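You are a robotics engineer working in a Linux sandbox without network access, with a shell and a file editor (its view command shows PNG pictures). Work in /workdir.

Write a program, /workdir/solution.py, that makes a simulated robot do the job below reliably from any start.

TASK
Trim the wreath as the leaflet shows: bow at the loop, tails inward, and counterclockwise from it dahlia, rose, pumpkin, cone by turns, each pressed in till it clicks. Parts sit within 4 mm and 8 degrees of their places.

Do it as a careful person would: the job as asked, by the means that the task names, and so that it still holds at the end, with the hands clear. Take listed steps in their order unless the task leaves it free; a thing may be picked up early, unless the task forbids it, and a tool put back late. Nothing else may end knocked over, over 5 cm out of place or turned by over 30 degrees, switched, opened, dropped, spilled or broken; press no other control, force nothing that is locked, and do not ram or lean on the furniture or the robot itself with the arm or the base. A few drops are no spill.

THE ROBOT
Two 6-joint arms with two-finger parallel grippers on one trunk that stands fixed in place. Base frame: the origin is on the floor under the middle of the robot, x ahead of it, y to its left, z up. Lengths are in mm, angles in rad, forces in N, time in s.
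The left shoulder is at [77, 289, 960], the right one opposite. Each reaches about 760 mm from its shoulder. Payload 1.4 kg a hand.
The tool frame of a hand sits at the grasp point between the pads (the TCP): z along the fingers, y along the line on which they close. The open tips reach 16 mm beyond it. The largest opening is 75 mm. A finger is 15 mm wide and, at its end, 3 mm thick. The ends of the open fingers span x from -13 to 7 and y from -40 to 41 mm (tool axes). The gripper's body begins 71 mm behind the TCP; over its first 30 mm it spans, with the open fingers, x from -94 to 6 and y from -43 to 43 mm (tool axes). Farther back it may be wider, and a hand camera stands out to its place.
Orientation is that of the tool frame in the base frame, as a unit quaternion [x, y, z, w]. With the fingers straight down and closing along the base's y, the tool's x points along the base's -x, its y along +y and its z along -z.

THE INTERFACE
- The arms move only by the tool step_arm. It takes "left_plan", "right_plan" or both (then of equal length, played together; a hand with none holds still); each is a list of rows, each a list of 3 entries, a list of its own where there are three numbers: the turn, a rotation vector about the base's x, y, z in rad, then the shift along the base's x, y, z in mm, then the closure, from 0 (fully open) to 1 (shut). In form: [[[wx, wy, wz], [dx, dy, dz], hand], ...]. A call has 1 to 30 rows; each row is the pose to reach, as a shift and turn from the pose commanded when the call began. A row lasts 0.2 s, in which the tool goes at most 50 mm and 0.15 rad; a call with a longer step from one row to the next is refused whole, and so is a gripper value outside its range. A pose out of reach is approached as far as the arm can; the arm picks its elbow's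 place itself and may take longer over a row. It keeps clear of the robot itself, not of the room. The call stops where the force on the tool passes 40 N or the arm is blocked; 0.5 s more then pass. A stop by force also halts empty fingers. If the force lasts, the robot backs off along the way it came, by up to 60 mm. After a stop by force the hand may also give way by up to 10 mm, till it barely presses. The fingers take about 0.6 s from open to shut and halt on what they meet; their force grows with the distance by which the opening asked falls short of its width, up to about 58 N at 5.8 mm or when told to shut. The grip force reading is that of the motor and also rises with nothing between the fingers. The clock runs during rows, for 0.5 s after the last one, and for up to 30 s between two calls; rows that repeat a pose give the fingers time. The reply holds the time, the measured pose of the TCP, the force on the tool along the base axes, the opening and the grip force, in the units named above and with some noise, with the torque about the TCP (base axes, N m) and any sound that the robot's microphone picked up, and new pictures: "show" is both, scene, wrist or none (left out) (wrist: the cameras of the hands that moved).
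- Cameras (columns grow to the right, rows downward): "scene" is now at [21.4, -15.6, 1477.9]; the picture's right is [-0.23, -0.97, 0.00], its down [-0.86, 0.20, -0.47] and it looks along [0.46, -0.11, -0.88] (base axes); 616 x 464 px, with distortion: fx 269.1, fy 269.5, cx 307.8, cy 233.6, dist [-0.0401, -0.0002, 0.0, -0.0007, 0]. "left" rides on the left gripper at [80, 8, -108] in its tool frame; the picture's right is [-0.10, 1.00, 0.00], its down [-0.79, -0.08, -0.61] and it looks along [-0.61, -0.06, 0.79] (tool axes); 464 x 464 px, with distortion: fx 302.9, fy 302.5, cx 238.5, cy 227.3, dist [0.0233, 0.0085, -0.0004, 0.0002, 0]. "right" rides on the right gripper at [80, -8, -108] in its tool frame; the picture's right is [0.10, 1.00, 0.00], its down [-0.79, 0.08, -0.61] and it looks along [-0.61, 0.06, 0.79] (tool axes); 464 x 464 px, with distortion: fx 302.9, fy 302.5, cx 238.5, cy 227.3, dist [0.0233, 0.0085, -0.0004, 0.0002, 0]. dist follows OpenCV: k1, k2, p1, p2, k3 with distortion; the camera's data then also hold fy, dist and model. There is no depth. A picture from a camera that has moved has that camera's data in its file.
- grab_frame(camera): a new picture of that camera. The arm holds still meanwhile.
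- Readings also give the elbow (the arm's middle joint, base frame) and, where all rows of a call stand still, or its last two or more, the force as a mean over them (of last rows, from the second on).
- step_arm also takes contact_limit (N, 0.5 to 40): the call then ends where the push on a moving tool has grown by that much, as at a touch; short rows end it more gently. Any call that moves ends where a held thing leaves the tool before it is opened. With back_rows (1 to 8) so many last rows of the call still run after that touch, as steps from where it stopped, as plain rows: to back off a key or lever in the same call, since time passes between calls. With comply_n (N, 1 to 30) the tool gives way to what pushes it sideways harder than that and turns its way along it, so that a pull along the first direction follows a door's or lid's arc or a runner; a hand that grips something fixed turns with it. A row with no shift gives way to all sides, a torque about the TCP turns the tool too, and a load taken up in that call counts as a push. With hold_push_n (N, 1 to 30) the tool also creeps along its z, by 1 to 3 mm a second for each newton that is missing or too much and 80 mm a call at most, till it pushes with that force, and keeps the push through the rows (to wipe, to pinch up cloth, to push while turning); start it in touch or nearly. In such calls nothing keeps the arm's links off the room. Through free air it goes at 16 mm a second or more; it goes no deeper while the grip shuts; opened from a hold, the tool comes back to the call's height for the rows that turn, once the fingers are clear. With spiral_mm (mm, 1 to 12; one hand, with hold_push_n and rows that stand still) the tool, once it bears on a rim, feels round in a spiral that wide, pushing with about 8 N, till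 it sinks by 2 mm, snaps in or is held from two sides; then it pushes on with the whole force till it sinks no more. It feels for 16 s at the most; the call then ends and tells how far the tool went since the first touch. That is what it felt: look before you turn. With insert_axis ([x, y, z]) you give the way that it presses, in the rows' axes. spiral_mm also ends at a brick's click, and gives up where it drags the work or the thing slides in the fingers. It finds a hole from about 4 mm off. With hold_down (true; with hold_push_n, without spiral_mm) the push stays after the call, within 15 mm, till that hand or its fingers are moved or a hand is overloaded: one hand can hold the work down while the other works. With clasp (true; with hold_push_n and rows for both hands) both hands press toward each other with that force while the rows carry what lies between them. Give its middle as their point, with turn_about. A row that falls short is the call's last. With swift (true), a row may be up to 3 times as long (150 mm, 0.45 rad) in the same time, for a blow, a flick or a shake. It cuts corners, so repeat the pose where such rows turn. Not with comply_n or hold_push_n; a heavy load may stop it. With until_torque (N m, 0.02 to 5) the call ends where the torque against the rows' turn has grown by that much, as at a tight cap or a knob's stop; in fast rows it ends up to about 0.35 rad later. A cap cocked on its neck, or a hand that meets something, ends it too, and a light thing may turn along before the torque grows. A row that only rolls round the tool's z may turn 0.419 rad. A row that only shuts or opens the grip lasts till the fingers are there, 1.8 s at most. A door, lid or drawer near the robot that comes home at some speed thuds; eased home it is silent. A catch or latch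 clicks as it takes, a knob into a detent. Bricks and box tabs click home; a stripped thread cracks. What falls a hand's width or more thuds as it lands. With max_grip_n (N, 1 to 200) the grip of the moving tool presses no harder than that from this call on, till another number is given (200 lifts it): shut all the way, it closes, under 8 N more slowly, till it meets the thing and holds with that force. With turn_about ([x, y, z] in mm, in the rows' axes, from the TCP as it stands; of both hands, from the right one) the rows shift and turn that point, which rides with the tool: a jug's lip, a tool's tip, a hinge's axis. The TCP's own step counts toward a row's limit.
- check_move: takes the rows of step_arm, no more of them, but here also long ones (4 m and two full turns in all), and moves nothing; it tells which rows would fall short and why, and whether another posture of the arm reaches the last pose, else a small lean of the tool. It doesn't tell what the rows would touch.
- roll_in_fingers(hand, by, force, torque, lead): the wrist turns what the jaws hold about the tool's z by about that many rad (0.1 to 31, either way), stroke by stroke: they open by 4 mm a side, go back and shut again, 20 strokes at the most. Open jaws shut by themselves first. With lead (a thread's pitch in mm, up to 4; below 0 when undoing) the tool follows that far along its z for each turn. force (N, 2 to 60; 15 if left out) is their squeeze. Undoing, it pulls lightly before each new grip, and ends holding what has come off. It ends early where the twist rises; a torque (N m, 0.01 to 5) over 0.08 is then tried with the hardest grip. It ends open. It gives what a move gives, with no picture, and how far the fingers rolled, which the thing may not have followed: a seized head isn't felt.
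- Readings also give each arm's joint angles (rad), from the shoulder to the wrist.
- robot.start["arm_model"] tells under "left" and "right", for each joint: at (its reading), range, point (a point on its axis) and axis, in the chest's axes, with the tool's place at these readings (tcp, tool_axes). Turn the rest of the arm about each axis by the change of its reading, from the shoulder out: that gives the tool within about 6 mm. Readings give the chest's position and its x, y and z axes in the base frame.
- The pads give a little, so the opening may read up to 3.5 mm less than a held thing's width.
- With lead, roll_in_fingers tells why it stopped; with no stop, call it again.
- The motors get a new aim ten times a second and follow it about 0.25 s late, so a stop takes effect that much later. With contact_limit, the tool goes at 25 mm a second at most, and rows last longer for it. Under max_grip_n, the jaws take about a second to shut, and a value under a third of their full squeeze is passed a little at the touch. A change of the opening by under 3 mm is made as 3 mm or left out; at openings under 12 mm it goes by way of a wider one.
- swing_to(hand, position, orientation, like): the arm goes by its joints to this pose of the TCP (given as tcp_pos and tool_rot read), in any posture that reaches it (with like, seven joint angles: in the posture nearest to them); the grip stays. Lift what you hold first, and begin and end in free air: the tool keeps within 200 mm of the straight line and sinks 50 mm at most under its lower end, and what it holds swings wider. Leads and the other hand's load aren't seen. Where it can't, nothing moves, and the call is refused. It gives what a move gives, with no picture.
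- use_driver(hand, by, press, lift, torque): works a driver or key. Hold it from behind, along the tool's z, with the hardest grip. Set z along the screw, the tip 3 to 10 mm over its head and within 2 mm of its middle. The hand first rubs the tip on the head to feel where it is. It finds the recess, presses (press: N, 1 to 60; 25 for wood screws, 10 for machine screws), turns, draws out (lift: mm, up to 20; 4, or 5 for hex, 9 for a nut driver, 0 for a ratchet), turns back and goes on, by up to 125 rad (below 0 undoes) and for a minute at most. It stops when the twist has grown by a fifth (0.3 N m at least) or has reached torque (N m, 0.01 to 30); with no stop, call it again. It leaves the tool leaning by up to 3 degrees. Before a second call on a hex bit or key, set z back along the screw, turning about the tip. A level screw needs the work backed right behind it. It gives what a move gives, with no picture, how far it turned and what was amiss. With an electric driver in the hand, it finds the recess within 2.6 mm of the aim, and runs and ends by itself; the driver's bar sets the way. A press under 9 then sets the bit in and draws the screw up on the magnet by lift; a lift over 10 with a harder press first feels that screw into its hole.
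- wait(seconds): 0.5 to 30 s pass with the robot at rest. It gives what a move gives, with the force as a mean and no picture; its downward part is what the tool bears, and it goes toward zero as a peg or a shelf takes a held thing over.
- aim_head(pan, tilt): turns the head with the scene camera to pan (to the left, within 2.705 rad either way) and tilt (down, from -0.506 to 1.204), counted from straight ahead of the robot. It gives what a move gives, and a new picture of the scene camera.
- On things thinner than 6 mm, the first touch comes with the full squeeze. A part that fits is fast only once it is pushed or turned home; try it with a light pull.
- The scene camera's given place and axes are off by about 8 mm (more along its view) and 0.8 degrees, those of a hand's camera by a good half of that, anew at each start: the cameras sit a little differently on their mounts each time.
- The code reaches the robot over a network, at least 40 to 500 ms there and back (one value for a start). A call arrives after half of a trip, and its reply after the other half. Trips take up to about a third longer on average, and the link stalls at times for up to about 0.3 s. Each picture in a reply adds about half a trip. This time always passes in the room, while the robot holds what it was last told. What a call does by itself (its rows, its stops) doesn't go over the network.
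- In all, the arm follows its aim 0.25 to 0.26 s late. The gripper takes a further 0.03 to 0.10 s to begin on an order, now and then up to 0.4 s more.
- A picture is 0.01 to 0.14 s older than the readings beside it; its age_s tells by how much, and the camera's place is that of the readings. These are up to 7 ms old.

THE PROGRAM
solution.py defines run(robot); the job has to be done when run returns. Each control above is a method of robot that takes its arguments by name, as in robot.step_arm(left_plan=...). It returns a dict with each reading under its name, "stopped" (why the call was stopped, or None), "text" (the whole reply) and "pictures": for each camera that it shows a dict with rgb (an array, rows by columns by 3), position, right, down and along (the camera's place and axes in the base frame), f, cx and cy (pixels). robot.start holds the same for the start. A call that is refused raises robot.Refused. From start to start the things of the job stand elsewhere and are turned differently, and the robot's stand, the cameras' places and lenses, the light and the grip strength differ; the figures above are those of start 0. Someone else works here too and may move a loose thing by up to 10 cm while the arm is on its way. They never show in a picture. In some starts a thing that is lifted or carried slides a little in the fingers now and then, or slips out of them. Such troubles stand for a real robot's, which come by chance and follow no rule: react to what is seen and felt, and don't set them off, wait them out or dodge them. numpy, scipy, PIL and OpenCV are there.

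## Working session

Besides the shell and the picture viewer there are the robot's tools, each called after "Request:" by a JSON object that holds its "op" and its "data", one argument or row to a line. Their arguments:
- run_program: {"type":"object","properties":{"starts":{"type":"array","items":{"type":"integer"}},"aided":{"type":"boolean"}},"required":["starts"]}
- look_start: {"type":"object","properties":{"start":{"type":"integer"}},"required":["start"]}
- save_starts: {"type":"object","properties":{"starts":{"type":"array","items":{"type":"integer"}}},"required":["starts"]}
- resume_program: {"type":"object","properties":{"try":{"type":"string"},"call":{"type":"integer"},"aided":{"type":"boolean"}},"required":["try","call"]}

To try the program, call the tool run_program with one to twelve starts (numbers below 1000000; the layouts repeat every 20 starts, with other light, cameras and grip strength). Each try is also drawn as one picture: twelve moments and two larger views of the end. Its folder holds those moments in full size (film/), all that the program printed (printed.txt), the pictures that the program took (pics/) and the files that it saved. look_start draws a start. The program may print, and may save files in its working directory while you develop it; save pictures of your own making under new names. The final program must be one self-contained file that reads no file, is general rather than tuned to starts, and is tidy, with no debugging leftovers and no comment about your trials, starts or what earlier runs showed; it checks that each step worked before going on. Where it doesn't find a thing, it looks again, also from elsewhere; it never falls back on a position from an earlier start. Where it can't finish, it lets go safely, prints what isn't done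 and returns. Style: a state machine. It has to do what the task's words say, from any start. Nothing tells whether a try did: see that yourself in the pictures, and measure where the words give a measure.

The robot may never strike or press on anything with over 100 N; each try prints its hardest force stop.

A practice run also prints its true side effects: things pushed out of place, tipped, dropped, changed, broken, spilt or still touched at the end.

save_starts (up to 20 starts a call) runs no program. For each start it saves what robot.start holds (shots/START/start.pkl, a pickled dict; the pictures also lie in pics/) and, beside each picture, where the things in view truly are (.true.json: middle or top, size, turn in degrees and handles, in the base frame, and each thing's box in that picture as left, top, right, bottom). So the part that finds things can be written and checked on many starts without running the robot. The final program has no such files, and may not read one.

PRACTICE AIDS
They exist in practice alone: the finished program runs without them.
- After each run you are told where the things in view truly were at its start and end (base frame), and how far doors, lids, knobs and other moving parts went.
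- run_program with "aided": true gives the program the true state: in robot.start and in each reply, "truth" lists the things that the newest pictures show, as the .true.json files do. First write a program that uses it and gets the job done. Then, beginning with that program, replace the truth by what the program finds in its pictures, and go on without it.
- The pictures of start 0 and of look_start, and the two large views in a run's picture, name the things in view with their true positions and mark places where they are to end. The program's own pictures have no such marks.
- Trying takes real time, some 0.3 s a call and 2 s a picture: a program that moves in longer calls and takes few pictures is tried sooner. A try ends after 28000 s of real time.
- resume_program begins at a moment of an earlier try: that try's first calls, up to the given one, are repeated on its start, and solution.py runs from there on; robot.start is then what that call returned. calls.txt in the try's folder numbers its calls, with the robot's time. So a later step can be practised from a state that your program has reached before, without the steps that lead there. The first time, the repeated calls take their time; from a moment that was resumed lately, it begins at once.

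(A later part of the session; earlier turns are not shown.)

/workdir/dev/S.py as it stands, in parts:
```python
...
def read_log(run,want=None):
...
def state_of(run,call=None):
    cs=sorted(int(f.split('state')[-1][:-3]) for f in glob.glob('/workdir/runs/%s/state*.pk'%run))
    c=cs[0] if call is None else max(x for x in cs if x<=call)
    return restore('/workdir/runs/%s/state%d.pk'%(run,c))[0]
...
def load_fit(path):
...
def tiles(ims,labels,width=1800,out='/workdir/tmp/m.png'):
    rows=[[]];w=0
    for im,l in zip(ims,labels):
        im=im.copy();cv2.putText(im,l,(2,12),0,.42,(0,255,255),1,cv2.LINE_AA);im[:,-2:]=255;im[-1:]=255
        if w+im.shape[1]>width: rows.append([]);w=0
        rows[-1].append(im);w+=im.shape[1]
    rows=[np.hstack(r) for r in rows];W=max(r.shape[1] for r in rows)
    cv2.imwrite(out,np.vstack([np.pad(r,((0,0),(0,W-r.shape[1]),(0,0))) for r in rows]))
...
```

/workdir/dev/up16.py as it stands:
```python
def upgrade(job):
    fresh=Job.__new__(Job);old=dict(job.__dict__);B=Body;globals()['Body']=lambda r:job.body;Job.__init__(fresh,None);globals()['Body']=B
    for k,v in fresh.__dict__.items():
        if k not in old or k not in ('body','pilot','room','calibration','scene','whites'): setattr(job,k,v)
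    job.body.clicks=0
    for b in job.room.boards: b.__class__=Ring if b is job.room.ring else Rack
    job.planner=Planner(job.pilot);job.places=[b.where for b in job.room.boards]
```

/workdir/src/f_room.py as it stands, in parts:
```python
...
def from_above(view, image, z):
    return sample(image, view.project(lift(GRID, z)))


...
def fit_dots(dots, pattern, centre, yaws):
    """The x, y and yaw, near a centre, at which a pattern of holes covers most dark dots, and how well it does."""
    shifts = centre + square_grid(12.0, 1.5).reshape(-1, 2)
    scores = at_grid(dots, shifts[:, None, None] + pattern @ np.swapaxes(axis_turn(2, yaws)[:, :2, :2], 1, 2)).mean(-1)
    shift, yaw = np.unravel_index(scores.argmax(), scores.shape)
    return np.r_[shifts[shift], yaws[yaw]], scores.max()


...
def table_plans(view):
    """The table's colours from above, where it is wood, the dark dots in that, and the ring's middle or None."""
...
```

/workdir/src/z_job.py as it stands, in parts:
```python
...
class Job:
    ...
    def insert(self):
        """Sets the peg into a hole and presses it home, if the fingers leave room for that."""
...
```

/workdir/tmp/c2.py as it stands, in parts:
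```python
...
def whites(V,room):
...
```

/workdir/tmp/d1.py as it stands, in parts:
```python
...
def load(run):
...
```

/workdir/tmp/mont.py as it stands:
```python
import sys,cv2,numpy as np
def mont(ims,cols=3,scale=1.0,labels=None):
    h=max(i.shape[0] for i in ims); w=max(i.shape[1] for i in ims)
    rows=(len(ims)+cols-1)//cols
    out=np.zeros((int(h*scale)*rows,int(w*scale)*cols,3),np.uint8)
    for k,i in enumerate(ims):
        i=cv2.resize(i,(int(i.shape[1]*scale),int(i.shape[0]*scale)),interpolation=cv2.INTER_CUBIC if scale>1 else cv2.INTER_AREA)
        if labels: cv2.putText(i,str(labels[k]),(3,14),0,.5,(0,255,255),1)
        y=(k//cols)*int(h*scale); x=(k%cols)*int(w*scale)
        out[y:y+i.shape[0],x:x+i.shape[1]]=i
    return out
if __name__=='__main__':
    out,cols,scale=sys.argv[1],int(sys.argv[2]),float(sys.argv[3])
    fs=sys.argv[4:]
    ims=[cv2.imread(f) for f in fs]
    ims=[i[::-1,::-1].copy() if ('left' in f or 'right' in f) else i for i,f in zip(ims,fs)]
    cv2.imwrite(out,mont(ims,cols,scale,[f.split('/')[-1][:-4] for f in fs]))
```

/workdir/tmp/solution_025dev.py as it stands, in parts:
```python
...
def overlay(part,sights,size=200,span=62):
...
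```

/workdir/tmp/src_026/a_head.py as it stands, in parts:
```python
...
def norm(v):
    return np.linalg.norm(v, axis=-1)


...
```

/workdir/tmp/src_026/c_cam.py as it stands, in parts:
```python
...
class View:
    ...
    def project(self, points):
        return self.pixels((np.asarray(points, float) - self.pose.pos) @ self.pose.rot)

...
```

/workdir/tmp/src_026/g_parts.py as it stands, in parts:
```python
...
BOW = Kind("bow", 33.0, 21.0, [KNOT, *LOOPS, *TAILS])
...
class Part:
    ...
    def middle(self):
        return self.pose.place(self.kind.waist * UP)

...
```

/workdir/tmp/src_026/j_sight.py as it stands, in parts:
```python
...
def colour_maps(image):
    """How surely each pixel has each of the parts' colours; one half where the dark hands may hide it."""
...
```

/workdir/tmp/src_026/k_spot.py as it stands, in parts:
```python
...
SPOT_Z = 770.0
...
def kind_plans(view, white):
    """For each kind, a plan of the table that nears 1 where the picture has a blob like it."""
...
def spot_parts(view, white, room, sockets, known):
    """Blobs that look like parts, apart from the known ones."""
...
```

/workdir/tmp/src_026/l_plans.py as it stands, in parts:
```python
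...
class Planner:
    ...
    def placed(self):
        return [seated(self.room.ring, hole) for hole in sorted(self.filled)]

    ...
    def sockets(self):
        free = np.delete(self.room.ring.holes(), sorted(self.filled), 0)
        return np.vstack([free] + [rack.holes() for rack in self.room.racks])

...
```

```bash
cd /workdir && grep -v "   #" runs/026_start53/dev.txt | cut -c1-230 | awk '/EXAMINE bow/{f=1} f' | head -70; cat src/g_parts.py
```

```text
EXAMINE bow right [ 541.2 -498.1  770.6] tilt 32.81 score 370.75 head 0.17 stem 5.05 true None
SETBACK no bow is where one seemed to be 
== recover #1363 t 2221.60 cpu 138 mb 217 14:22:04
== choose #1364 t 2225.50 cpu 138 mb 217 14:22:07
spots [([569.0, -471.0], 0.47)]
== examine #1367 t 2229.90 cpu 141 mb 217 14:22:15
EXAMINE bow right [ 542.4 -498.7  770.4] tilt 32.56 score 312.43 head 0.16 stem 6.13 true None
== pick #1384 t 2257.90 cpu 146 mb 217 14:22:45
GRASP right cost 2.70 [ 540.2 -463.9  794.7] z [ 0.3 -6.1 -7.9] open 57.00 axis in hand [ 9.4  0.  -3.4]
  last look 576.95
SETBACK the fingers missed the bow 
== recover #1397 t 2280.20 cpu 146 mb 217 14:23:02
== choose #1399 t 2282.90 cpu 146 mb 217 14:23:04
spots [([549.0, -481.0], 0.46)]
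== examine #1403 t 2290.40 cpu 148 mb 217 14:23:13
EXAMINE bow right [ 520.1 -507.7  769.1] tilt 35.40 score 747.77 head 0.22 stem 7.66 true None
== pick #1420 t 2317.40 cpu 153 mb 217 14:23:39
GRASP right cost 2.74 [ 519.6 -473.8  794.8] z [-0.3 -5.8 -8.1] open 57.00 axis in hand [ 9.4 -0.  -3.4]
  last look 839.10
SETBACK the fingers missed the bow 
== recover #1433 t 2339.30 cpu 154 mb 217 14:23:55
== choose #1435 t 2342.10 cpu 154 mb 217 14:23:57
spots [([529.0, -493.0], 0.64)]
== examine #1439 t 2349.80 cpu 156 mb 217 14:24:07
EXAMINE bow right [ 504.6 -525.4  763.4] tilt 31.35 score 1095.48 head 0.26 stem 20.67 true None
== pick #1451 t 2372.20 cpu 160 mb 217 14:24:26
GRASP right cost 2.96 [ 487.9 -492.1  785. ] z [ 3.5 -7.3 -5.8] open 48.00 axis in hand [-10.    0.   -0.9]
  last look -85.34
SETBACK the bow is no longer there 
== recover #1456 t 2380.10 cpu 160 mb 217 14:24:32
== choose #1457 t 2381.40 cpu 160 mb 217 14:24:33
spots [([529.0, -493.0], 0.64)]
== examine #1461 t 2387.10 cpu 162 mb 217 14:24:42
EXAMINE bow right [ 502.8 -515.6  768.2] tilt 36.77 score 981.70 head 0.12 stem 33.75 true None
== pick #1473 t 2408.60 cpu 165 mb 217 14:25:04
GRASP right cost 4.19 [ 472.5 -495.5  790.9] z [ 6.4 -6.4 -4.3] open 48.00 axis in hand [-9.8  1.4  1.1]
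  last look -549.79
SETBACK the bow is no longer there 
== recover #1479 t 2417.90 cpu 165 mb 217 14:25:12
== choose #1480 t 2419.30 cpu 165 mb 217 14:25:13
spots [([529.0, -493.0], 0.64)]
== examine #1485 t 2426.20 cpu 167 mb 217 14:25:21
EXAMINE bow right [ 505.4 -517.2  765.2] tilt 44.59 score 951.72 head 0.10 stem 47.17 true None
== pick #1502 t 2454.30 cpu 171 mb 217 14:25:49
GRASP right cost 2.86 [ 494.6 -481.7  786.3] z [ 0.9 -7.6 -6.5] open 48.00 axis in hand [-9.7 -0.  -2.6]
  last look 488.13
SETBACK the fingers missed the bow 
== recover #1516 t 2473.50 cpu 172 mb 217 14:26:03
== choose #1518 t 2477.30 cpu 172 mb 217 14:26:05
spots [([525.0, -497.0], 0.73)]
== examine #1523 t 2484.70 cpu 174 mb 217 14:26:12
EXAMINE bow right [ 501.  -520.6  767.1] tilt 33.73 score 748.30 head 0.09 stem 45.51 true None
== pick #1539 t 2512.40 cpu 179 mb 217 14:26:36
GRASP right cost 3.95 [ 478.3 -496.5  787.9] z [ 1.2 -7.8 -6.1] open 57.00 axis in hand [-9.7  0.7 -2.5]
  last look -106.73
SETBACK the bow is no longer there 
== recover #1544 t 2520.90 cpu 180 mb 217 14:26:43
== choose #1545 t 2522.30 cpu 180 mb 217 14:26:44
spots [([525.0, -497.0], 0.72)]
== examine #1549 t 2528.20 cpu 182 mb 217 14:26:51
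EXAMINE bow right [ 494.6 -522.5  769.2] tilt 19.35 score 1110.20 head 0.19 stem 3.07 true None
SETBACK no bow is where one seemed to be 
== recover #1565 t 2555.50 cpu 187 mb 217 14:27:17
== choose #1566 t 2559.10 cpu 187 mb 217 14:27:19
spots [([525.0, -497.0], 0.43)]
== examine #1569 t 2563.30 cpu 190 mb 217 14:27:25
EXAMINE bow right [ 494.1 -526.1  767.5] tilt 32.98 score 860.89 head 0.14 stem 3.85 true None
SETBACK no bow is where one seemed to be 
== recover #1586 t 2592.30 cpu 194 mb 217 14:27:52
== choose #1587 t 2595.20 cpu 194 mb 217 14:27:53
# ---------------------------------------------------------------- the parts

PEG_LENGTH = 14.0


@dataclass
class Piece:
    """A convex piece of a part; rough tells how far the true edge strays from it."""
    colour: str
    rough: float
    corners: np.ndarray


def turned(colour, rough, *outline):
    """A round piece whose outline lists heights with their radii."""
    spokes = axis_turn(2, np.linspace(0, 2 * np.pi, 24, endpoint=False))[..., 0]
    return Piece(colour, rough, np.concatenate([radius * spokes + height * UP for height, radius in outline]))


def ribbons(corners):
    return [Piece("red", 0.7, np.array(corners, float) * [1, side, 1]) for side in (1, -1)]


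PEG = turned("green", 0.15, (0, 0.8), (0.9, 2.1), (3, 3), (PEG_LENGTH, 3))
COLLAR = turned("green", 0.3, (PEG_LENGTH, 7.5), (21, 7.5))
SEPALS = turned("green", 3.0, (21, 9), (27, 6))


class Kind:
    """A sort of part, with the origin at the peg's tip and z up the stem.

    The waist is the height at which the head is gripped, the width what the fingers then read.
    """
    CELL = 1.5

    def __init__(self, name, waist, width, head, leaves=()):
        self.name, self.waist, self.width, self.head = name, waist, width, head
        self.colour = head[0].colour
        self.round = len(head) == 1
        self.pieces = [PEG, COLLAR, *leaves, *head]
        self.corners = np.concatenate([piece.corners for piece in self.pieces])
        self.low = self.corners.min(0) - 30
        steps = [np.arange(low, high + 30, self.CELL) for low, high in zip(self.low, self.corners.max(0))]
        cells = np.stack(np.meshgrid(*steps, indexing="ij"), -1)
        solid = np.zeros(cells.shape[:3], bool)
        for piece in self.pieces:
            near = ((cells > piece.corners.min(0) - 1) & (cells < piece.corners.max(0) + 1)).all(-1)
            planes = np.unique(ConvexHull(piece.corners).equations.round(4), axis=0)
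            solid[near] |= (cells[near] @ planes[:, :3].T + planes[:, 3]).max(1) < 0.4
        outside, inside = ndimage.distance_transform_edt(~solid), ndimage.distance_transform_edt(solid)
        self.distances = (self.CELL * np.where(solid, 0.5 - inside, outside - 0.5)).astype(np.float32)

    def distance(self, local):
        index = np.moveaxis((local - self.low) / self.CELL, -1, 0)
        return ndimage.map_coordinates(self.distances, index, order=1, cval=99.0)

    def spheres(self):
        """Centres and radii of spheres that fill the part."""
        spheres = [(0, 0, 3, 4), (0, 0, 10, 4), (0, 0, 17, 9)]
        for piece in self.head:
            middle = (piece.corners.min(0) + piece.corners.max(0)) / 2
            spheres.append((*middle, norm(piece.corners - middle).max()))
        return np.array(spheres)[:, :3], np.array(spheres)[:, 3]


DAHLIA = Kind("dahlia", 30.0, 46.0, [turned("red", 2.5, (25, 8), (27, 20), (32, 21), (38, 15), (42, 6))], [SEPALS])
ROSE = Kind("rose", 37.0, 38.0,
            [turned("pale", 3.0, (26, 7), (28, 12), (32, 17), (39, 20), (44, 15), (47, 8))], [SEPALS])
PUMPKIN = Kind("pumpkin", 35.0, 41.0,
               [turned("orange", 0.8, (20, 9), (21.5, 14), (24, 18), (29, 21), (35, 22), (41, 20.5), (46, 16.5),
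                       (49, 10))])
CONE = Kind("cone", 42.0, 41.0,
            [turned("brown", 2.0, (21, 9), (27, 16), (36, 19.5), (48, 19), (58, 15), (66, 9), (70, 3))])
KNOT = Piece("red", 0.5, np.array([(x, y, z) for inset, heights in ((0, (24, 39.5)), (3, (21, 42.5))) for z in heights
                                   for a, b in ((10.4 - inset, 5.8 - inset), (7.4 - inset, 8.8 - inset))
                                   for x in (a, -a) for y in (b, -b)], float))
LOOPS = ribbons([(side * half, y, z) for y, half, *heights in ((8, 8.5, 26.7, 35.4), (24, 14.9, 24, 40.2),
                                                               (36, 18.3, 24.5, 39.8), (42.1, 18.8, 30, 33))
                 for side in (1, -1) for z in heights])
TAILS = [piece for edge in (((-9.3, -1.1), (-49.2, 8.4)), ((-6.1, 12.3), (-43.6, 26.9)))
         for piece in ribbons([(x, y, z) for x, y in (*edge, (-41.7, 15.8), (-7.7, 5.6)) for z in (23.2, 24.2)])]
BOW = Kind("bow", 33.0, 21.0, [KNOT, *LOOPS, *TAILS])
KINDS = [DAHLIA, ROSE, PUMPKIN, CONE, BOW]
HOLE_KINDS = [BOW] + [DAHLIA, ROSE, PUMPKIN, CONE] * 4


@dataclass(eq=False)
class Part:
    """A part and its pose, on the table or in a hand's frame."""
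    kind: Kind
    pose: Pose

    @property
    def middle(self):
        return self.pose.place(self.kind.waist * UP)

    @property
    def axis(self):
        return self.pose.rot[:, 2]

    def distance(self, points):
        return self.kind.distance((points - self.pose.pos) @ self.pose.rot)

    def on(self, pose):
        """The same part, given in the frame around this pose."""
        return Part(self.kind, pose @ self.pose)

    def nudged(self, step):
        """Turned about its middle by step[:3] and shifted by step[3:]."""
        rot = turn(step[:3]) @ self.pose.rot
        return Part(self.kind, Pose(self.middle + step[3:] - self.kind.waist * rot[:, 2], rot))


def same_place(part, other):
    return part.kind is other.kind and norm((part.middle - other.middle)[:2]) < 30


def seated(ring, hole):
    """The part that belongs in a hole of the ring, at its place."""
    return Part(HOLE_KINDS[hole], Pose(ring.holes()[hole] - PEG_LENGTH * UP, ring.pose().rot))
```

```bash
cd /workdir; python3 - <<'E'
import sys; sys.path.insert(0,'dev')
from S import *
ims=[];labs=[]
fs=sorted(glob.glob('/workdir/runs/026_start53/fits/*_0.pk'))
fs=[f for f in fs if int(f.split('/')[-1][:4])>=1340][:7]
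for f in fs:
    kind,sights,a,k,fit,score,truth=load_fit(f)
    ims.append(overlay(fit.part,sights,size=220,span=85));labs.append('%s %s %.0f'%(f[-9:-3],kind.name,score))
    print(f[-9:-3],a[0],[ (t['centre'],t['tilt'],t['yaw']) for t in truth if 'bow' in t['name']])
tiles(ims,labs,width=1800)
L=read_log('026_start53',want=[])
last=None
for i,(n,k,r) in enumerate(L):
    for t in r.get('truth') or []:
        if 'bow' in t['name'] and (last is None or norm(np.array(t['centre'])-last)>3): last=np.array(t['centre']);print(i,t['centre'],t['tilt'],t['yaw'])
job=state_of('026_start53');print(job.room.block,job.room.wall)
E
```

```text
1355_0 [ 569.29 -472.65  774.  ] []
1359_0 [ 569.29 -472.65  774.  ] []
1363_0 [ 569.29 -472.65  774.  ] []
1376_0 [ 569.29 -470.64  774.  ] []
1380_0 [ 569.29 -470.64  774.  ] []
1384_0 [ 569.29 -470.64  774.  ] []
1411_0 [ 549.17 -480.7   774.  ] []
[ 558. -430.    0.] -526.0
```

View /workdir/tmp/m.png

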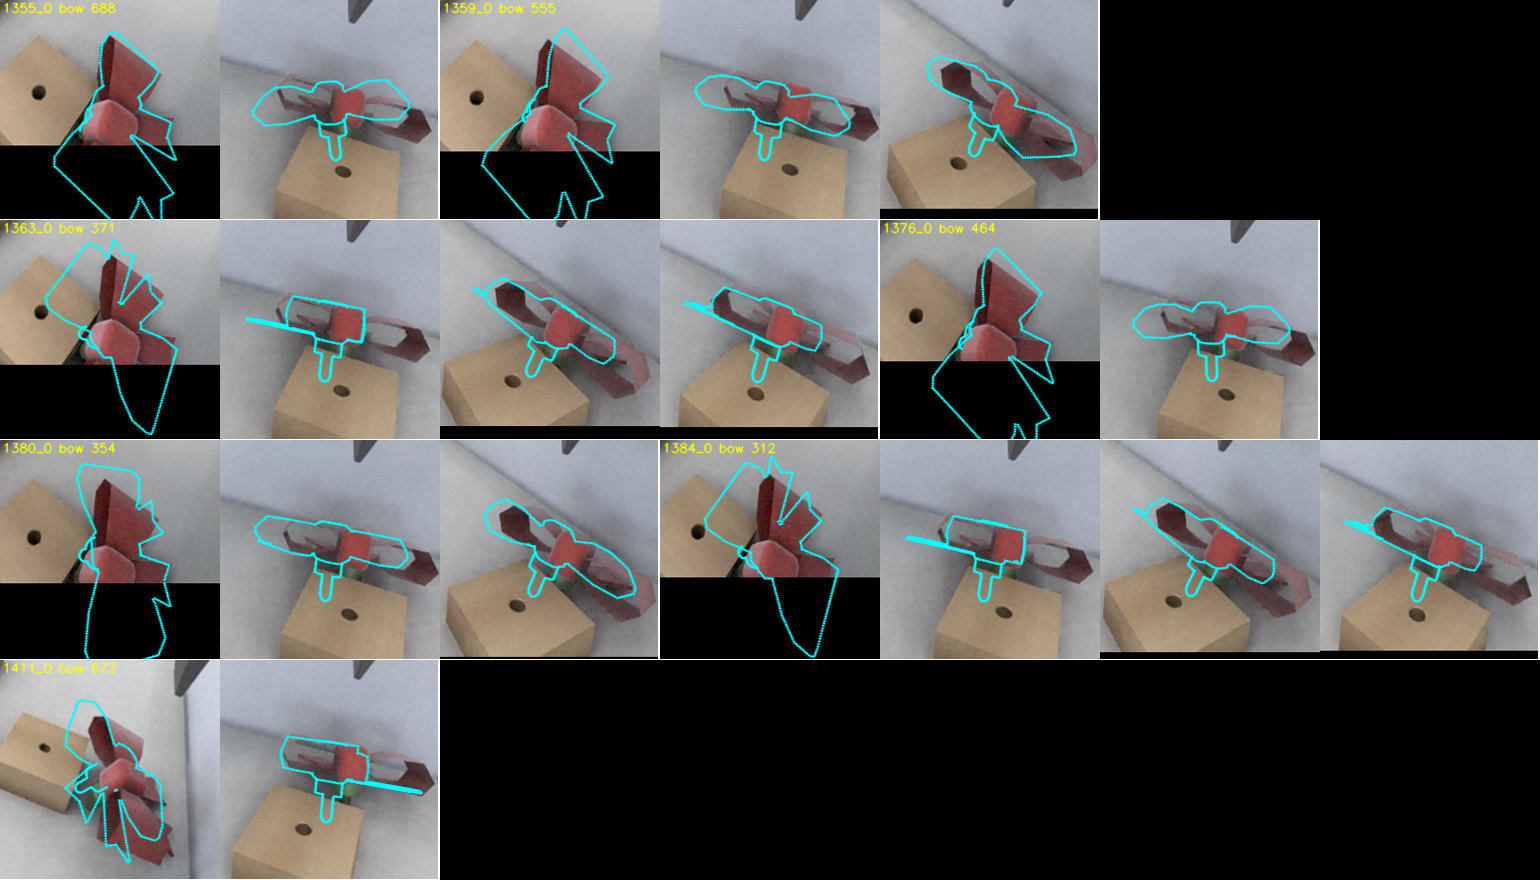

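```bash
cd /workdir && cat src/k_spot.py; python3 - <<'E'
import sys; sys.path.insert(0,'dev')
from S import *
ims=[];labs=[]
for run in ['026_start53','025_start33']:
  calls=sorted(int(f.split('state')[-1][:-3]) for f in glob.glob('/workdir/runs/%s/state*.pk'%run))
  last=[c for c in calls if c<1352][-1] if '53' in run else calls[3]
  for c in (calls[1],last):
    job=state_of(run,c);v=job.scene
    p=v.project([545,-480,770.]).astype(int)
    im=v.rgb[p[1]-35:p[1]+35,p[0]-40:p[0]+40,::-1]
    im=cv2.resize(im,None,fx=5,fy=5,interpolation=cv2.INTER_CUBIC)
    ims.append(im);labs.append('%s %d'%(run,c))
tiles(ims,labs)
E
grep -h "bow" runs/025_start33/dev.txt runs/021_start13/dev.txt | grep EXAMINE; grep -B3 -m1 "EXAMINE bow" runs/025_start33/dev.txt | cut -c1-200;  grep -v "   #" runs/025_start33/dev.txt | grep -B2 -m1 "EXAMINE bow"; python3 -c "
import json;print([t for t in json.load(open('/workdir/shots/13/pics/000_scene.true.json')) if 'bow' in str(t)])" 2>&1 | cut -c1-400
```

```text
# ---------------------------------------------------------------- spotting parts from afar

SPOT_Z = 770.0
LOOP = np.array([186.0, 0.0, -10.0])


@dataclass(eq=False)
class Spot:
    """Where a part seems to be, and how much the place looks like it."""
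    part: Part
    score: float


def likely_part(view, kind, xy, sockets):
    """A part that shows at this place of the plan: upright in a hole if there is one, else on the table."""
    pixel = view.project(lift([xy], SPOT_Z))
    misses = norm(sockets[:, :2] - view.at_height(pixel, BOARD_Z - RACK_DEPTH + kind.waist)[0, :2])
    if kind.round and misses.min() < 11:
        return Part(kind, Pose(sockets[misses.argmin()] - RACK_DEPTH * UP, np.eye(3)))
    return Part(kind, Pose(view.at_height(pixel, TABLE_Z + 26)[0] - kind.waist * UP, np.eye(3)))


def speckle(image):
    """How much the brightness of plain grey pixels varies in every direction, as among a rose's petals."""
    smooth = blur(image, 0.5)
    plain = (np.ptp(smooth, axis=2) < 0.085 * (smooth.sum(2) + 0.06)) & (smooth[..., 1] > 0.33)
    plain = cv2.erode(plain.astype(np.float32), np.ones((3, 3), np.uint8))
    light = np.log(smooth.mean(2) + 0.05)
    slopes = [np.tanh(slope / 0.08) * plain for slope in np.gradient(light - cv2.medianBlur(light, 5))]
    xx, xy, yy = (blur(a * b, 2.6) for a, b in itertools.combinations_with_replacement(slopes, 2))
    return np.sqrt(np.maximum((xx + yy) / 2 - np.hypot((xx - yy) / 2, xy), 0))


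def kind_plans(view, white):
    """For each kind, a plan of the table that nears 1 where the picture has a blob like it."""
    image = view.rgb.astype(np.float32) / np.float32(white)
    top = from_above(view, image, SPOT_Z)
    maps = {name: np.clip(2 * sure - 1, 0, 1) for name, sure in colour_maps(top).items()}
    plans = {kind: disc_mean(maps[kind.colour], 16) - 0.8 * np.maximum(disc_mean(maps[kind.colour], 44) - 0.25, 0)
             for kind in (DAHLIA, PUMPKIN, CONE)}
    coloured = disc_mean(np.maximum.reduce([maps[kind.colour] for kind in plans]), 34)
    plans[ROSE] = 2.4 * disc_mean(from_above(view, speckle(image), SPOT_Z), 14) - 0.2 - np.maximum(coloured - 0.1, 0)
    plans[BOW] = 2 * disc_mean(maps["red"] * soft(top[..., 2] / (top[..., 0] + 0.02) - 0.33, 0.12), 44)
    return plans


def spot_parts(view, white, room, sockets, known):
    """Blobs that look like parts, apart from the known ones."""
    plans = kind_plans(view, white)
    rays = lift(GRID, SPOT_Z) - view.pose.pos
    free = (GRID[..., 0] > room.front - 10) & (GRID[..., 1] > room.wall) & (GRID[..., 1] < room.left)
    free &= view.inside(view.project(lift(GRID, SPOT_Z)), 4)
    for back in (0.0, 0.05, 0.1, 0.2, 0.3):
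        x, y = np.moveaxis(in_plan(room.leaflet, GRID - back * rays[..., :2]), -1, 0)
        sheet = -back * rays[..., 2] * LEAFLET_RISE[0] / LEAFLET_RISE[2]
        free &= (np.abs(y) > LEAFLET_WIDTH / 2 + 14) | (x < sheet - 6)
    taken = [part.pose.place(height * UP) for part in known for height in (25.0, part.kind.corners[:, 2].max() - 10)]
    for place in view.at_height(view.project([room.ring.pose().place(LOOP), *taken]), SPOT_Z):
        free &= norm(GRID - place[:2]) > 28
    on_ring = Ring.outline(GRID - room.ring.where[:2]) < 8
    spots = []
    for kind in (BOW, PUMPKIN, DAHLIA, CONE, ROSE):
        plan = blur(plans[kind].astype(np.float32), 1.5) * free
        tops = np.argwhere((plan > 0.3) & (plan == cv2.dilate(plan, disc(10))))
        for index in sorted(map(tuple, tops), key=lambda index: -plan[index]):
            if free[index] and (kind is not DAHLIA or plans[BOW][index] < 0.35):
                spots.append(Spot(likely_part(view, kind, GRID[index], sockets), plan[index] - 0.15 * on_ring[index]))
                free &= (norm(GRID - GRID[index]) > 26) | (plan[index] < 0.45)
    return spots
EXAMINE bow right [ 526.7 -487.3  767.7] tilt 23.90 score 2305.89 head 0.60 stem 19.70 true None
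EXAMINE bow right [619.4 -25.6 777.3] tilt 0.07 score 3351.87 head 0.71 stem 0.52 true None
EXAMINE bow right [ 545.5 -486.1  768.4] tilt 24.51 score 1874.99 head 0.68 stem 16.23 true None
EXAMINE bow left [635.9 -26.8 783.5] tilt 25.36 score 4345.34 head 0.76 stem 0.00 true None
EXAMINE bow right [642.1 -35.9 777.9] tilt 0.32 score 3239.05 head 0.67 stem 4.60 true None
EXAMINE bow right [642.1 -35.9 777.5] tilt 0.36 score 3629.93 head 0.74 stem 0.00 true None
EXAMINE bow right [641.4 -35.6 778. ] tilt 0.30 score 3655.26 head 0.73 stem 2.10 true None
   #1677 wait {'seconds': 0.5}
   #1678 wait {'seconds': 0.5}
   #1679 grab_frame {'camera': 'right'}
EXAMINE bow right [ 526.7 -487.3  767.7] tilt 23.90 score 2305.89 head 0.60 stem 19.70 true None
spots [([529.0, -487.0], 0.82)]
== examine #1666 t 2783.90 cpu 148 mb 214 13:00:26
EXAMINE bow right [ 526.7 -487.3  767.7] tilt 23.90 score 2305.89 head 0.60 stem 19.70 true None
[]
```

View /workdir/tmp/m.png

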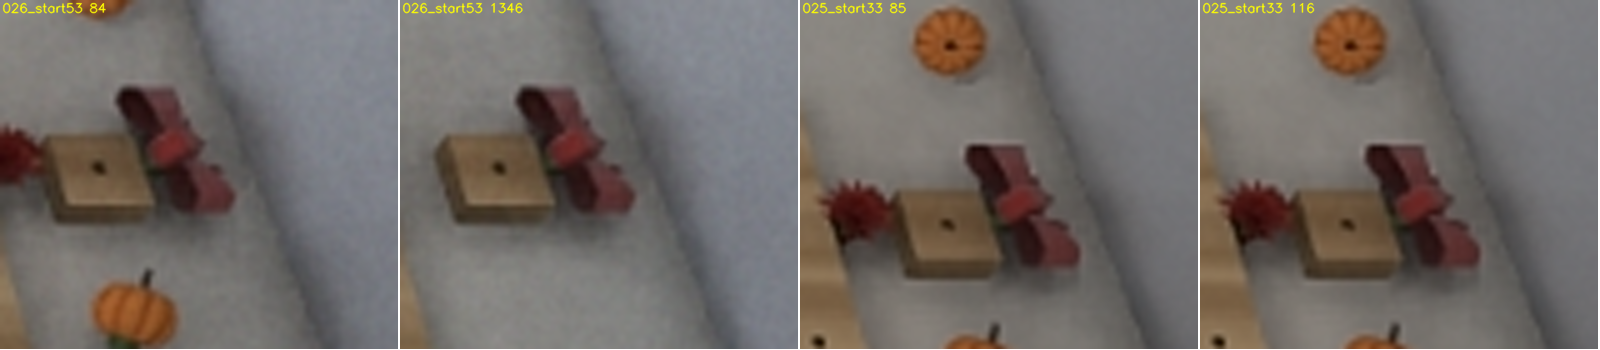

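```bash
cd /workdir && python3 - <<'E'
import sys; sys.path.insert(0,'dev')
from S import *
ims=[];labs=[]
for run,c in [('026_start53',1346),('025_start33',1666)]:
    job=state_of(run,c);v=job.scene;white=job.whites['scene']
    image = v.rgb.astype(np.float32) / np.float32(white)
    top = from_above(v, image, SPOT_Z);maps=colour_maps(top);plans=kind_plans(v,white)
    i=int((545-120)/2);j=int((-480+760)/2);w=np.s_[i-50:i+50,j-50:j+50]
    print(white,job.room.wall,job.room.block,[ (s.part.kind.name,s.part.middle.round(),round(float(s.score),2)) for s in spot_parts(v,white,job.room,job.planner.sockets(),job.planner.placed())])
    for n,m in (('top',top[...,::-1]/1.2),('red',maps['red']),('b/r',top[...,2]/(top[...,0]+.02)),('plan',plans[BOW])):
        m=m[w][::-1,::-1];m=np.dstack([m]*3) if m.ndim==2 else m
        ims.append(cv2.resize(np.uint8(np.clip(m,0,1)*255),None,fx=4,fy=4,interpolation=cv2.INTER_NEAREST));labs.append(run+' '+n)
tiles(ims,labs,width=1650)
E
```

```text
[147. 145. 142.] -526.0 [ 558. -430.    0.] [('bow', array([ 569., -473.,  766.]), 0.77), ('pumpkin', array([ 618., -137.,  766.]), 0.76), ('pumpkin', array([ 438., -141.,  766.]), 0.58), ('pumpkin', array([412.,  10., 766.]), 0.23), ('pumpkin', array([ 585., -133.,  766.]), 0.17), ('dahlia', array([632.,  53., 766.]), 0.28), ('dahlia', array([ 535., -191.,  766.]), 0.26), ('dahlia', array([394., -74., 766.]), 0.23), ('cone', array([ 481., -141.,  766.]), 0.6), ('cone', array([628., -88., 766.]), 0.58), ('cone', array([549.,  34., 766.]), 0.36), ('cone', array([591., -42., 766.]), 0.27), ('cone', array([589., -86., 766.]), 0.24), ('cone', array([519.,  46., 766.]), 0.2), ('rose', array([ 569., -143.,  766.]), 0.58), ('rose', array([841., 137., 766.]), 0.67), ('rose', array([803.,   8., 766.]),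 0.62), ('rose', array([819.,  97., 766.]), 0.58), ('rose', array([ 434., -102.,  766.]), 0.52), ('rose', array([459.,  30., 766.]), 0.35), ('rose', array([762., -90., 766.]), 0.5), ('rose', array([ 298., -267.,  766.]), 0.47), ('rose', array([ 738., -183.,  766.]), 0.47), ('rose', array([606.,  65., 766.]), 0.26), ('rose', array([670., -20., 766.]), 0.22), ('rose', array([ 322., -513.,  766.]), 0.33), ('rose', array([893., 364., 766.]), 0.32), ('rose', array([954., 368., 766.]), 0.32), ('rose', array([799., 360., 766.]), 0.31)]
[148. 146. 140.] -546.0 [ 518. -444.    0.] [('bow', array([ 529., -487.,  766.]), 0.82), ('pumpkin', array([396.,  26., 766.]), 0.18), ('pumpkin', array([ 424., -123.,  766.]), 0.17), ('cone', array([539.,  44., 766.]), 0.34), ('cone', array([497.,  62., 766.]), 0.28), ('cone', array([573., -20., 766.]), 0.42), ('cone', array([567., -76., 766.]), 0.22), ('cone', array([466.,  64., 766.]), 0.22), ('cone', array([ 466., -179.,  766.]), 0.2), ('cone', array([326., -46., 766.]), 0.19), ('cone', array([ 472., -123.,  766.]), 0.19), ('cone', array([330., -82., 766.]), 0.18), ('cone', array([ 533., -109.,  766.]), 0.17), ('rose', array([796.,  78., 766.]), 0.71), ('rose', array([818., 123., 766.]), 0.62), ('rose', array([776.,  -6., 766.]), 0.6), ('rose', array([ 708., -197.,  766.]), 0.5), ('rose', array([442.,  48., 766.]), 0.32), ('rose', array([424., -97., 766.]), 0.28), ('rose', array([ 738., -109.,  766.]), 0.4), ('rose', array([826., 167., 766.]), 0.4), ('rose', array([ 726., -147.,  766.]), 0.39), ('rose', array([1003.,  350.,  766.]), 0.31)]
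```

View /workdir/tmp/m.png

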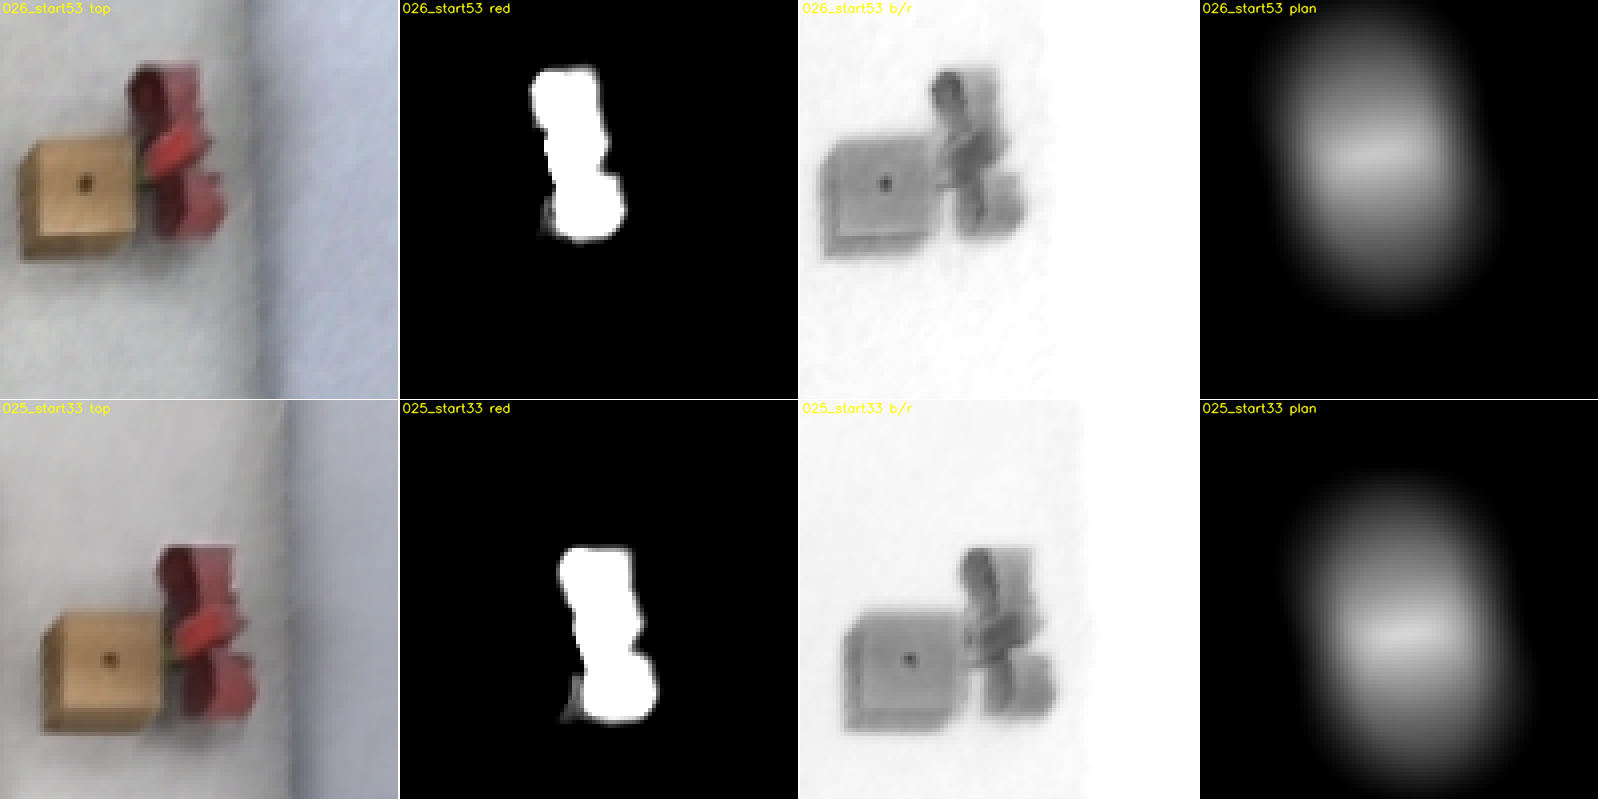

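```bash
cd /workdir && cat > tmp/y8.py <<'E'
import sys; sys.path.insert(0,'dev')
from S import *
# residual of scene pose: spots against the examined (hand camera) places
import re
for run in sorted(glob.glob('runs/%s*'%sys.argv[1])):
    run=run.split('/')[1];job=state_of(run);R=job.room
    _,_,dots,c=table_plans(job.scene)
    e=[(fit_dots(dots,b.PATTERN,b.where[:2],np.array([b.where[2]]))[0]-b.where)[:2].round(0).tolist() for b in R.boards]
    print(run,[((r.where-np.r_[R.ring.where[:2],0])*[1,1,57.3]).round(0).tolist() for r in R.racks],'scene-minus-cal',e)
E
python3 tmp/y8.py 026
```

```text
026_start20 [[-13.0, 275.0, -0.0], [-17.0, -275.0, -0.0]] scene-minus-cal [[0.0, 0.0], [0.0, 0.0], [0.0, 0.0]]
026_start21 [[-7.0, 260.0, 0.0], [-8.0, -291.0, -0.0]] scene-minus-cal [[0.0, 0.0], [0.0, -2.0], [2.0, 2.0]]
026_start23 [[-14.0, 275.0, 0.0], [-16.0, -274.0, -0.0]] scene-minus-cal [[0.0, 0.0], [0.0, 0.0], [2.0, 0.0]]
026_start26 [[-13.0, 250.0, 0.0], [-11.0, -300.0, 0.0]] scene-minus-cal [[0.0, 0.0], [0.0, 2.0], [0.0, -2.0]]
026_start28 [[-33.0, 261.0, 0.0], [-35.0, -271.0, -8.0]] scene-minus-cal [[-2.0, 3.0], [3.0, -3.0], [4.0, -9.0]]
026_start29 [[8.0, 264.0, 0.0], [-12.0, -267.0, 1.0]] scene-minus-cal [[-3.0, 2.0], [4.0, 2.0], [8.0, -10.0]]
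026_start32 [[-16.0, 275.0, 0.0], [-15.0, -275.0, -0.0]] scene-minus-cal [[0.0, 0.0], [0.0, 2.0], [0.0, -2.0]]
026_start37 [[-29.0, 273.0, 0.0], [-28.0, -276.0, 0.0]] scene-minus-cal [[0.0, 0.0], [0.0, 0.0], [0.0, 0.0]]
026_start38 [[-27.0, 285.0, 0.0], [-24.0, -266.0, 0.0]] scene-minus-cal [[0.0, 0.0], [2.0, 2.0], [0.0, 0.0]]
026_start50 [[9.0, 288.0, 0.0], [12.0, -262.0, 0.0]] scene-minus-cal [[-2.0, 0.0], [-2.0, -2.0], [0.0, 3.0]]
026_start53 [[-12.0, 275.0, -1.0], [29.0, -242.0, 0.0]] scene-minus-cal [[12.0, 2.0], [-10.0, 3.0], [12.0, 12.0]]
026_start54 [[-17.0, 286.0, -0.0], [-20.0, -264.0, -0.0]] scene-minus-cal [[-2.0, 0.0], [0.0, 0.0], [0.0, 0.0]]
```

```bash
cd /workdir; for s in 23 32 26; do echo == $s; grep -v "   #" runs/026_start$s/dev.txt | grep -B6 "SETBACK" | grep -v "^==\|^--\|spots" | cut -c1-200; done
```

```text
== 23
EXAMINE dahlia right [ 262.8 -387.   770. ] tilt 0.02 score 859.79 head 0.48 stem 36.18 true ([253.0, -389.0, 762.0], 0, 53.0)
GRASP right cost 0.30 [ 262.8 -384.3  777.5] z [-0.  -3.4 -9.4] open 66.00 axis in hand [-3.4 -0.  -9.4]
  last look 699.34
SETBACK the fingers missed the dahlia 
PRESS 22.00 slant 0.15 lag 84.55 [  1.   -1.4 -13.1] [-1.3  0.1  4. ]
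DONE 10 pecks 1 room 9.74 tip [  0.5  -1.5 -13.4]
EXAMINE rose left [683.5 169.4 753.7] tilt 92.38 score 771.54 head 0.35 stem 0.00 true ([481.0, 113.0, 768.0], 0, -39.0)
SETBACK no rose is where one seemed to be 
EXAMINE rose left [205.6 368.6 777. ] tilt 0.00 score -147.48 head 0.06 stem 0.00 true ([358.0, 256.0, 770.0], 0, -90.0)
SETBACK no rose is where one seemed to be 
EXAMINE pumpkin left [220.4 262.4 759.7] tilt 134.98 score 1746.42 head 0.69 stem 79.28 true ([211.0, 262.0, 762.0], 136, 103.0)
GRASP left cost 2.10 [238.8 269.  784.8] z [-4.4  0.2 -9. ] open 35.00 axis in hand [ 4.2 -0.   9.1]
  last look 1099.46
SETBACK the fingers missed the pumpkin 
EXAMINE pumpkin right [ 348.5 -155.4  760.1] tilt 111.17 score 1680.56 head 0.68 stem 52.85 true ([341.0, -156.0, 762.0], 112, 129.0)
GRASP right cost 1.82 [ 364.9 -158.9  777.5] z [ 3.3  3.5 -8.8] open 35.00 axis in hand [10. -0. -0.]
  last look 1714.60
SETBACK the fingers missed the pumpkin 
EXAMINE pumpkin right [ 525.7 -132.6  775. ] tilt 0.00 score -1153.51 head 0.00 stem 0.00 true ([495.0, -94.0, 774.0], 0, 30.0)
SETBACK no pumpkin is where one seemed to be 
EXAMINE pumpkin right [ 525.8 -132.6  775. ] tilt 0.00 score -1158.57 head 0.00 stem 0.00 true ([495.0, -94.0, 774.0], 0, 30.0)
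SETBACK no pumpkin is where one seemed to be 
EXAMINE pumpkin right [ 522.9 -115.9  775. ] tilt 0.00 score -431.16 head 0.04 stem 0.00 true ([495.0, -94.0, 774.0], 0, 30.0)
SETBACK no pumpkin is where one seemed to be 
EXAMINE pumpkin left [467.7 172.9 775.2] tilt 0.00 score -306.08 head 0.04 stem 0.00 true ([452.0, 150.0, 774.0], 0, 91.0)
SETBACK no pumpkin is where one seemed to be 
== 32
EXAMINE rose left [679.5 422.1 776.8] tilt 0.01 score 1778.59 head 0.70 stem 96.68 true ([672.0, 417.0, 764.0], 0, 47.0)
GRASP left cost 0.21 [676.2 420.9 780.3] z [ 6.6  2.4 -7.1] open 58.00 axis in hand [-7.1  0.  -7.1]
  last look 952.57
SETBACK the fingers missed the rose 
EXAMINE pumpkin right [ 482.  -418.3  759.1] tilt 61.02 score 1876.65 head 0.91 stem 61.45 true ([482.0, -421.0, 758.0], 60, -36.0)
GRASP right cost 2.87 [ 496.8 -398.6  761.7] z [-1.4 -4.1 -9. ] open 35.00 axis in hand [10.  -0.  -0.9]
  last look 1179.46
SETBACK the fingers missed the pumpkin 
== 26
EXAMINE rose left [688.4 212.8 777.7] tilt 0.01 score 1095.53 head 0.40 stem 89.98 true ([684.0, 212.0, 764.0], 0, 32.0)
GRASP left cost 0.23 [685.1 214.  781.3] z [ 6.6 -2.4 -7.1] open 58.00 axis in hand [-7.1  0.  -7.1]
  last look 403.95
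SETBACK the fingers missed the rose 
EXAMINE rose left [645.1 290.7 760.9] tilt 69.65 score 382.08 head 0.22 stem 33.92 true ([664.0, 292.0, 753.0], 71, -103.0)
GRASP left cost 1.55 [641.6 292.1 764.1] z [ 7.1 -2.7 -6.5] open 58.00 axis in hand [ 3.4 -0.  -9.4]
  last look -182.36
SETBACK the rose is no longer there 
PRESS 22.00 slant 0.15 lag 113.20 [  1.3   0.2 -13.6] [-0.5  0.2 -0.7]
DONE 2 pecks 1 room 9.75 tip [  1.3   0.2 -13.9]
EXAMINE rose left [708.   17.4 754.9] tilt 75.86 score 375.93 head 0.17 stem 0.00 true ([484.0, 85.0, 768.0], 0, -141.0)
SETBACK no rose is where one seemed to be 
EXAMINE rose left [645.3 291.2 760.5] tilt 69.80 score 459.68 head 0.26 stem 36.39 true ([664.0, 292.0, 753.0], 71, -103.0)
GRASP left cost 1.94 [643.  292.2 764.9] z [ 4.6 -1.9 -8.7] open 58.00 axis in hand [ 6.4  0.  -7.7]
  last look 511.76
SETBACK the fingers missed the rose 
EXAMINE rose left [675.2 264.7 755.8] tilt 71.25 score 1079.06 head 0.48 stem 46.45 true ([674.0, 278.0, 753.0], 71, -10.0)
GRASP left cost 2.23 [672.  261.4 763. ] z [ 3.6  4.  -8.5] open 49.00 axis in hand [-6.5  2.4 -7.2]
  last look 677.40
SETBACK the fingers missed the rose 
EXAMINE rose right [694.3 -69.9 755.1] tilt 61.70 score 340.40 head 0.35 stem 0.00 true ([484.0, 85.0, 768.0], 0, -141.0)
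SETBACK no rose is where one seemed to be 
EXAMINE rose right [ 501.4 -399.6  754.5] tilt 68.30 score -402.71 head 0.13 stem 12.23 true ([307.0, -67.0, 768.0], 0, -176.0)
SETBACK no rose is where one seemed to be 
SETBACK a part lies beyond the cameras' reach 
SETBACK a part lies beyond the cameras' reach 
SETBACK a part lies beyond the cameras' reach 
SETBACK a part lies beyond the cameras' reach 
INSPECT left w 32.30 middle [6.3 2.5 8.5] axis [-7.7  5.2  3.8] tip moved [ -2.  -16.7  -2.9] score 749.29 head 0.14 stem 65.57 doubt 1.48 0.00
  seat cost inf
PASS left cost 1.53 width 15.00 axis in taker [5.7 0.  8.2] giver z [-0.1 -7.7 -6.4] taker z [ 8.5  1.9 -4.8]
  giver pushed 0.14
SETBACK the rose has slipped out of the fingers 
```

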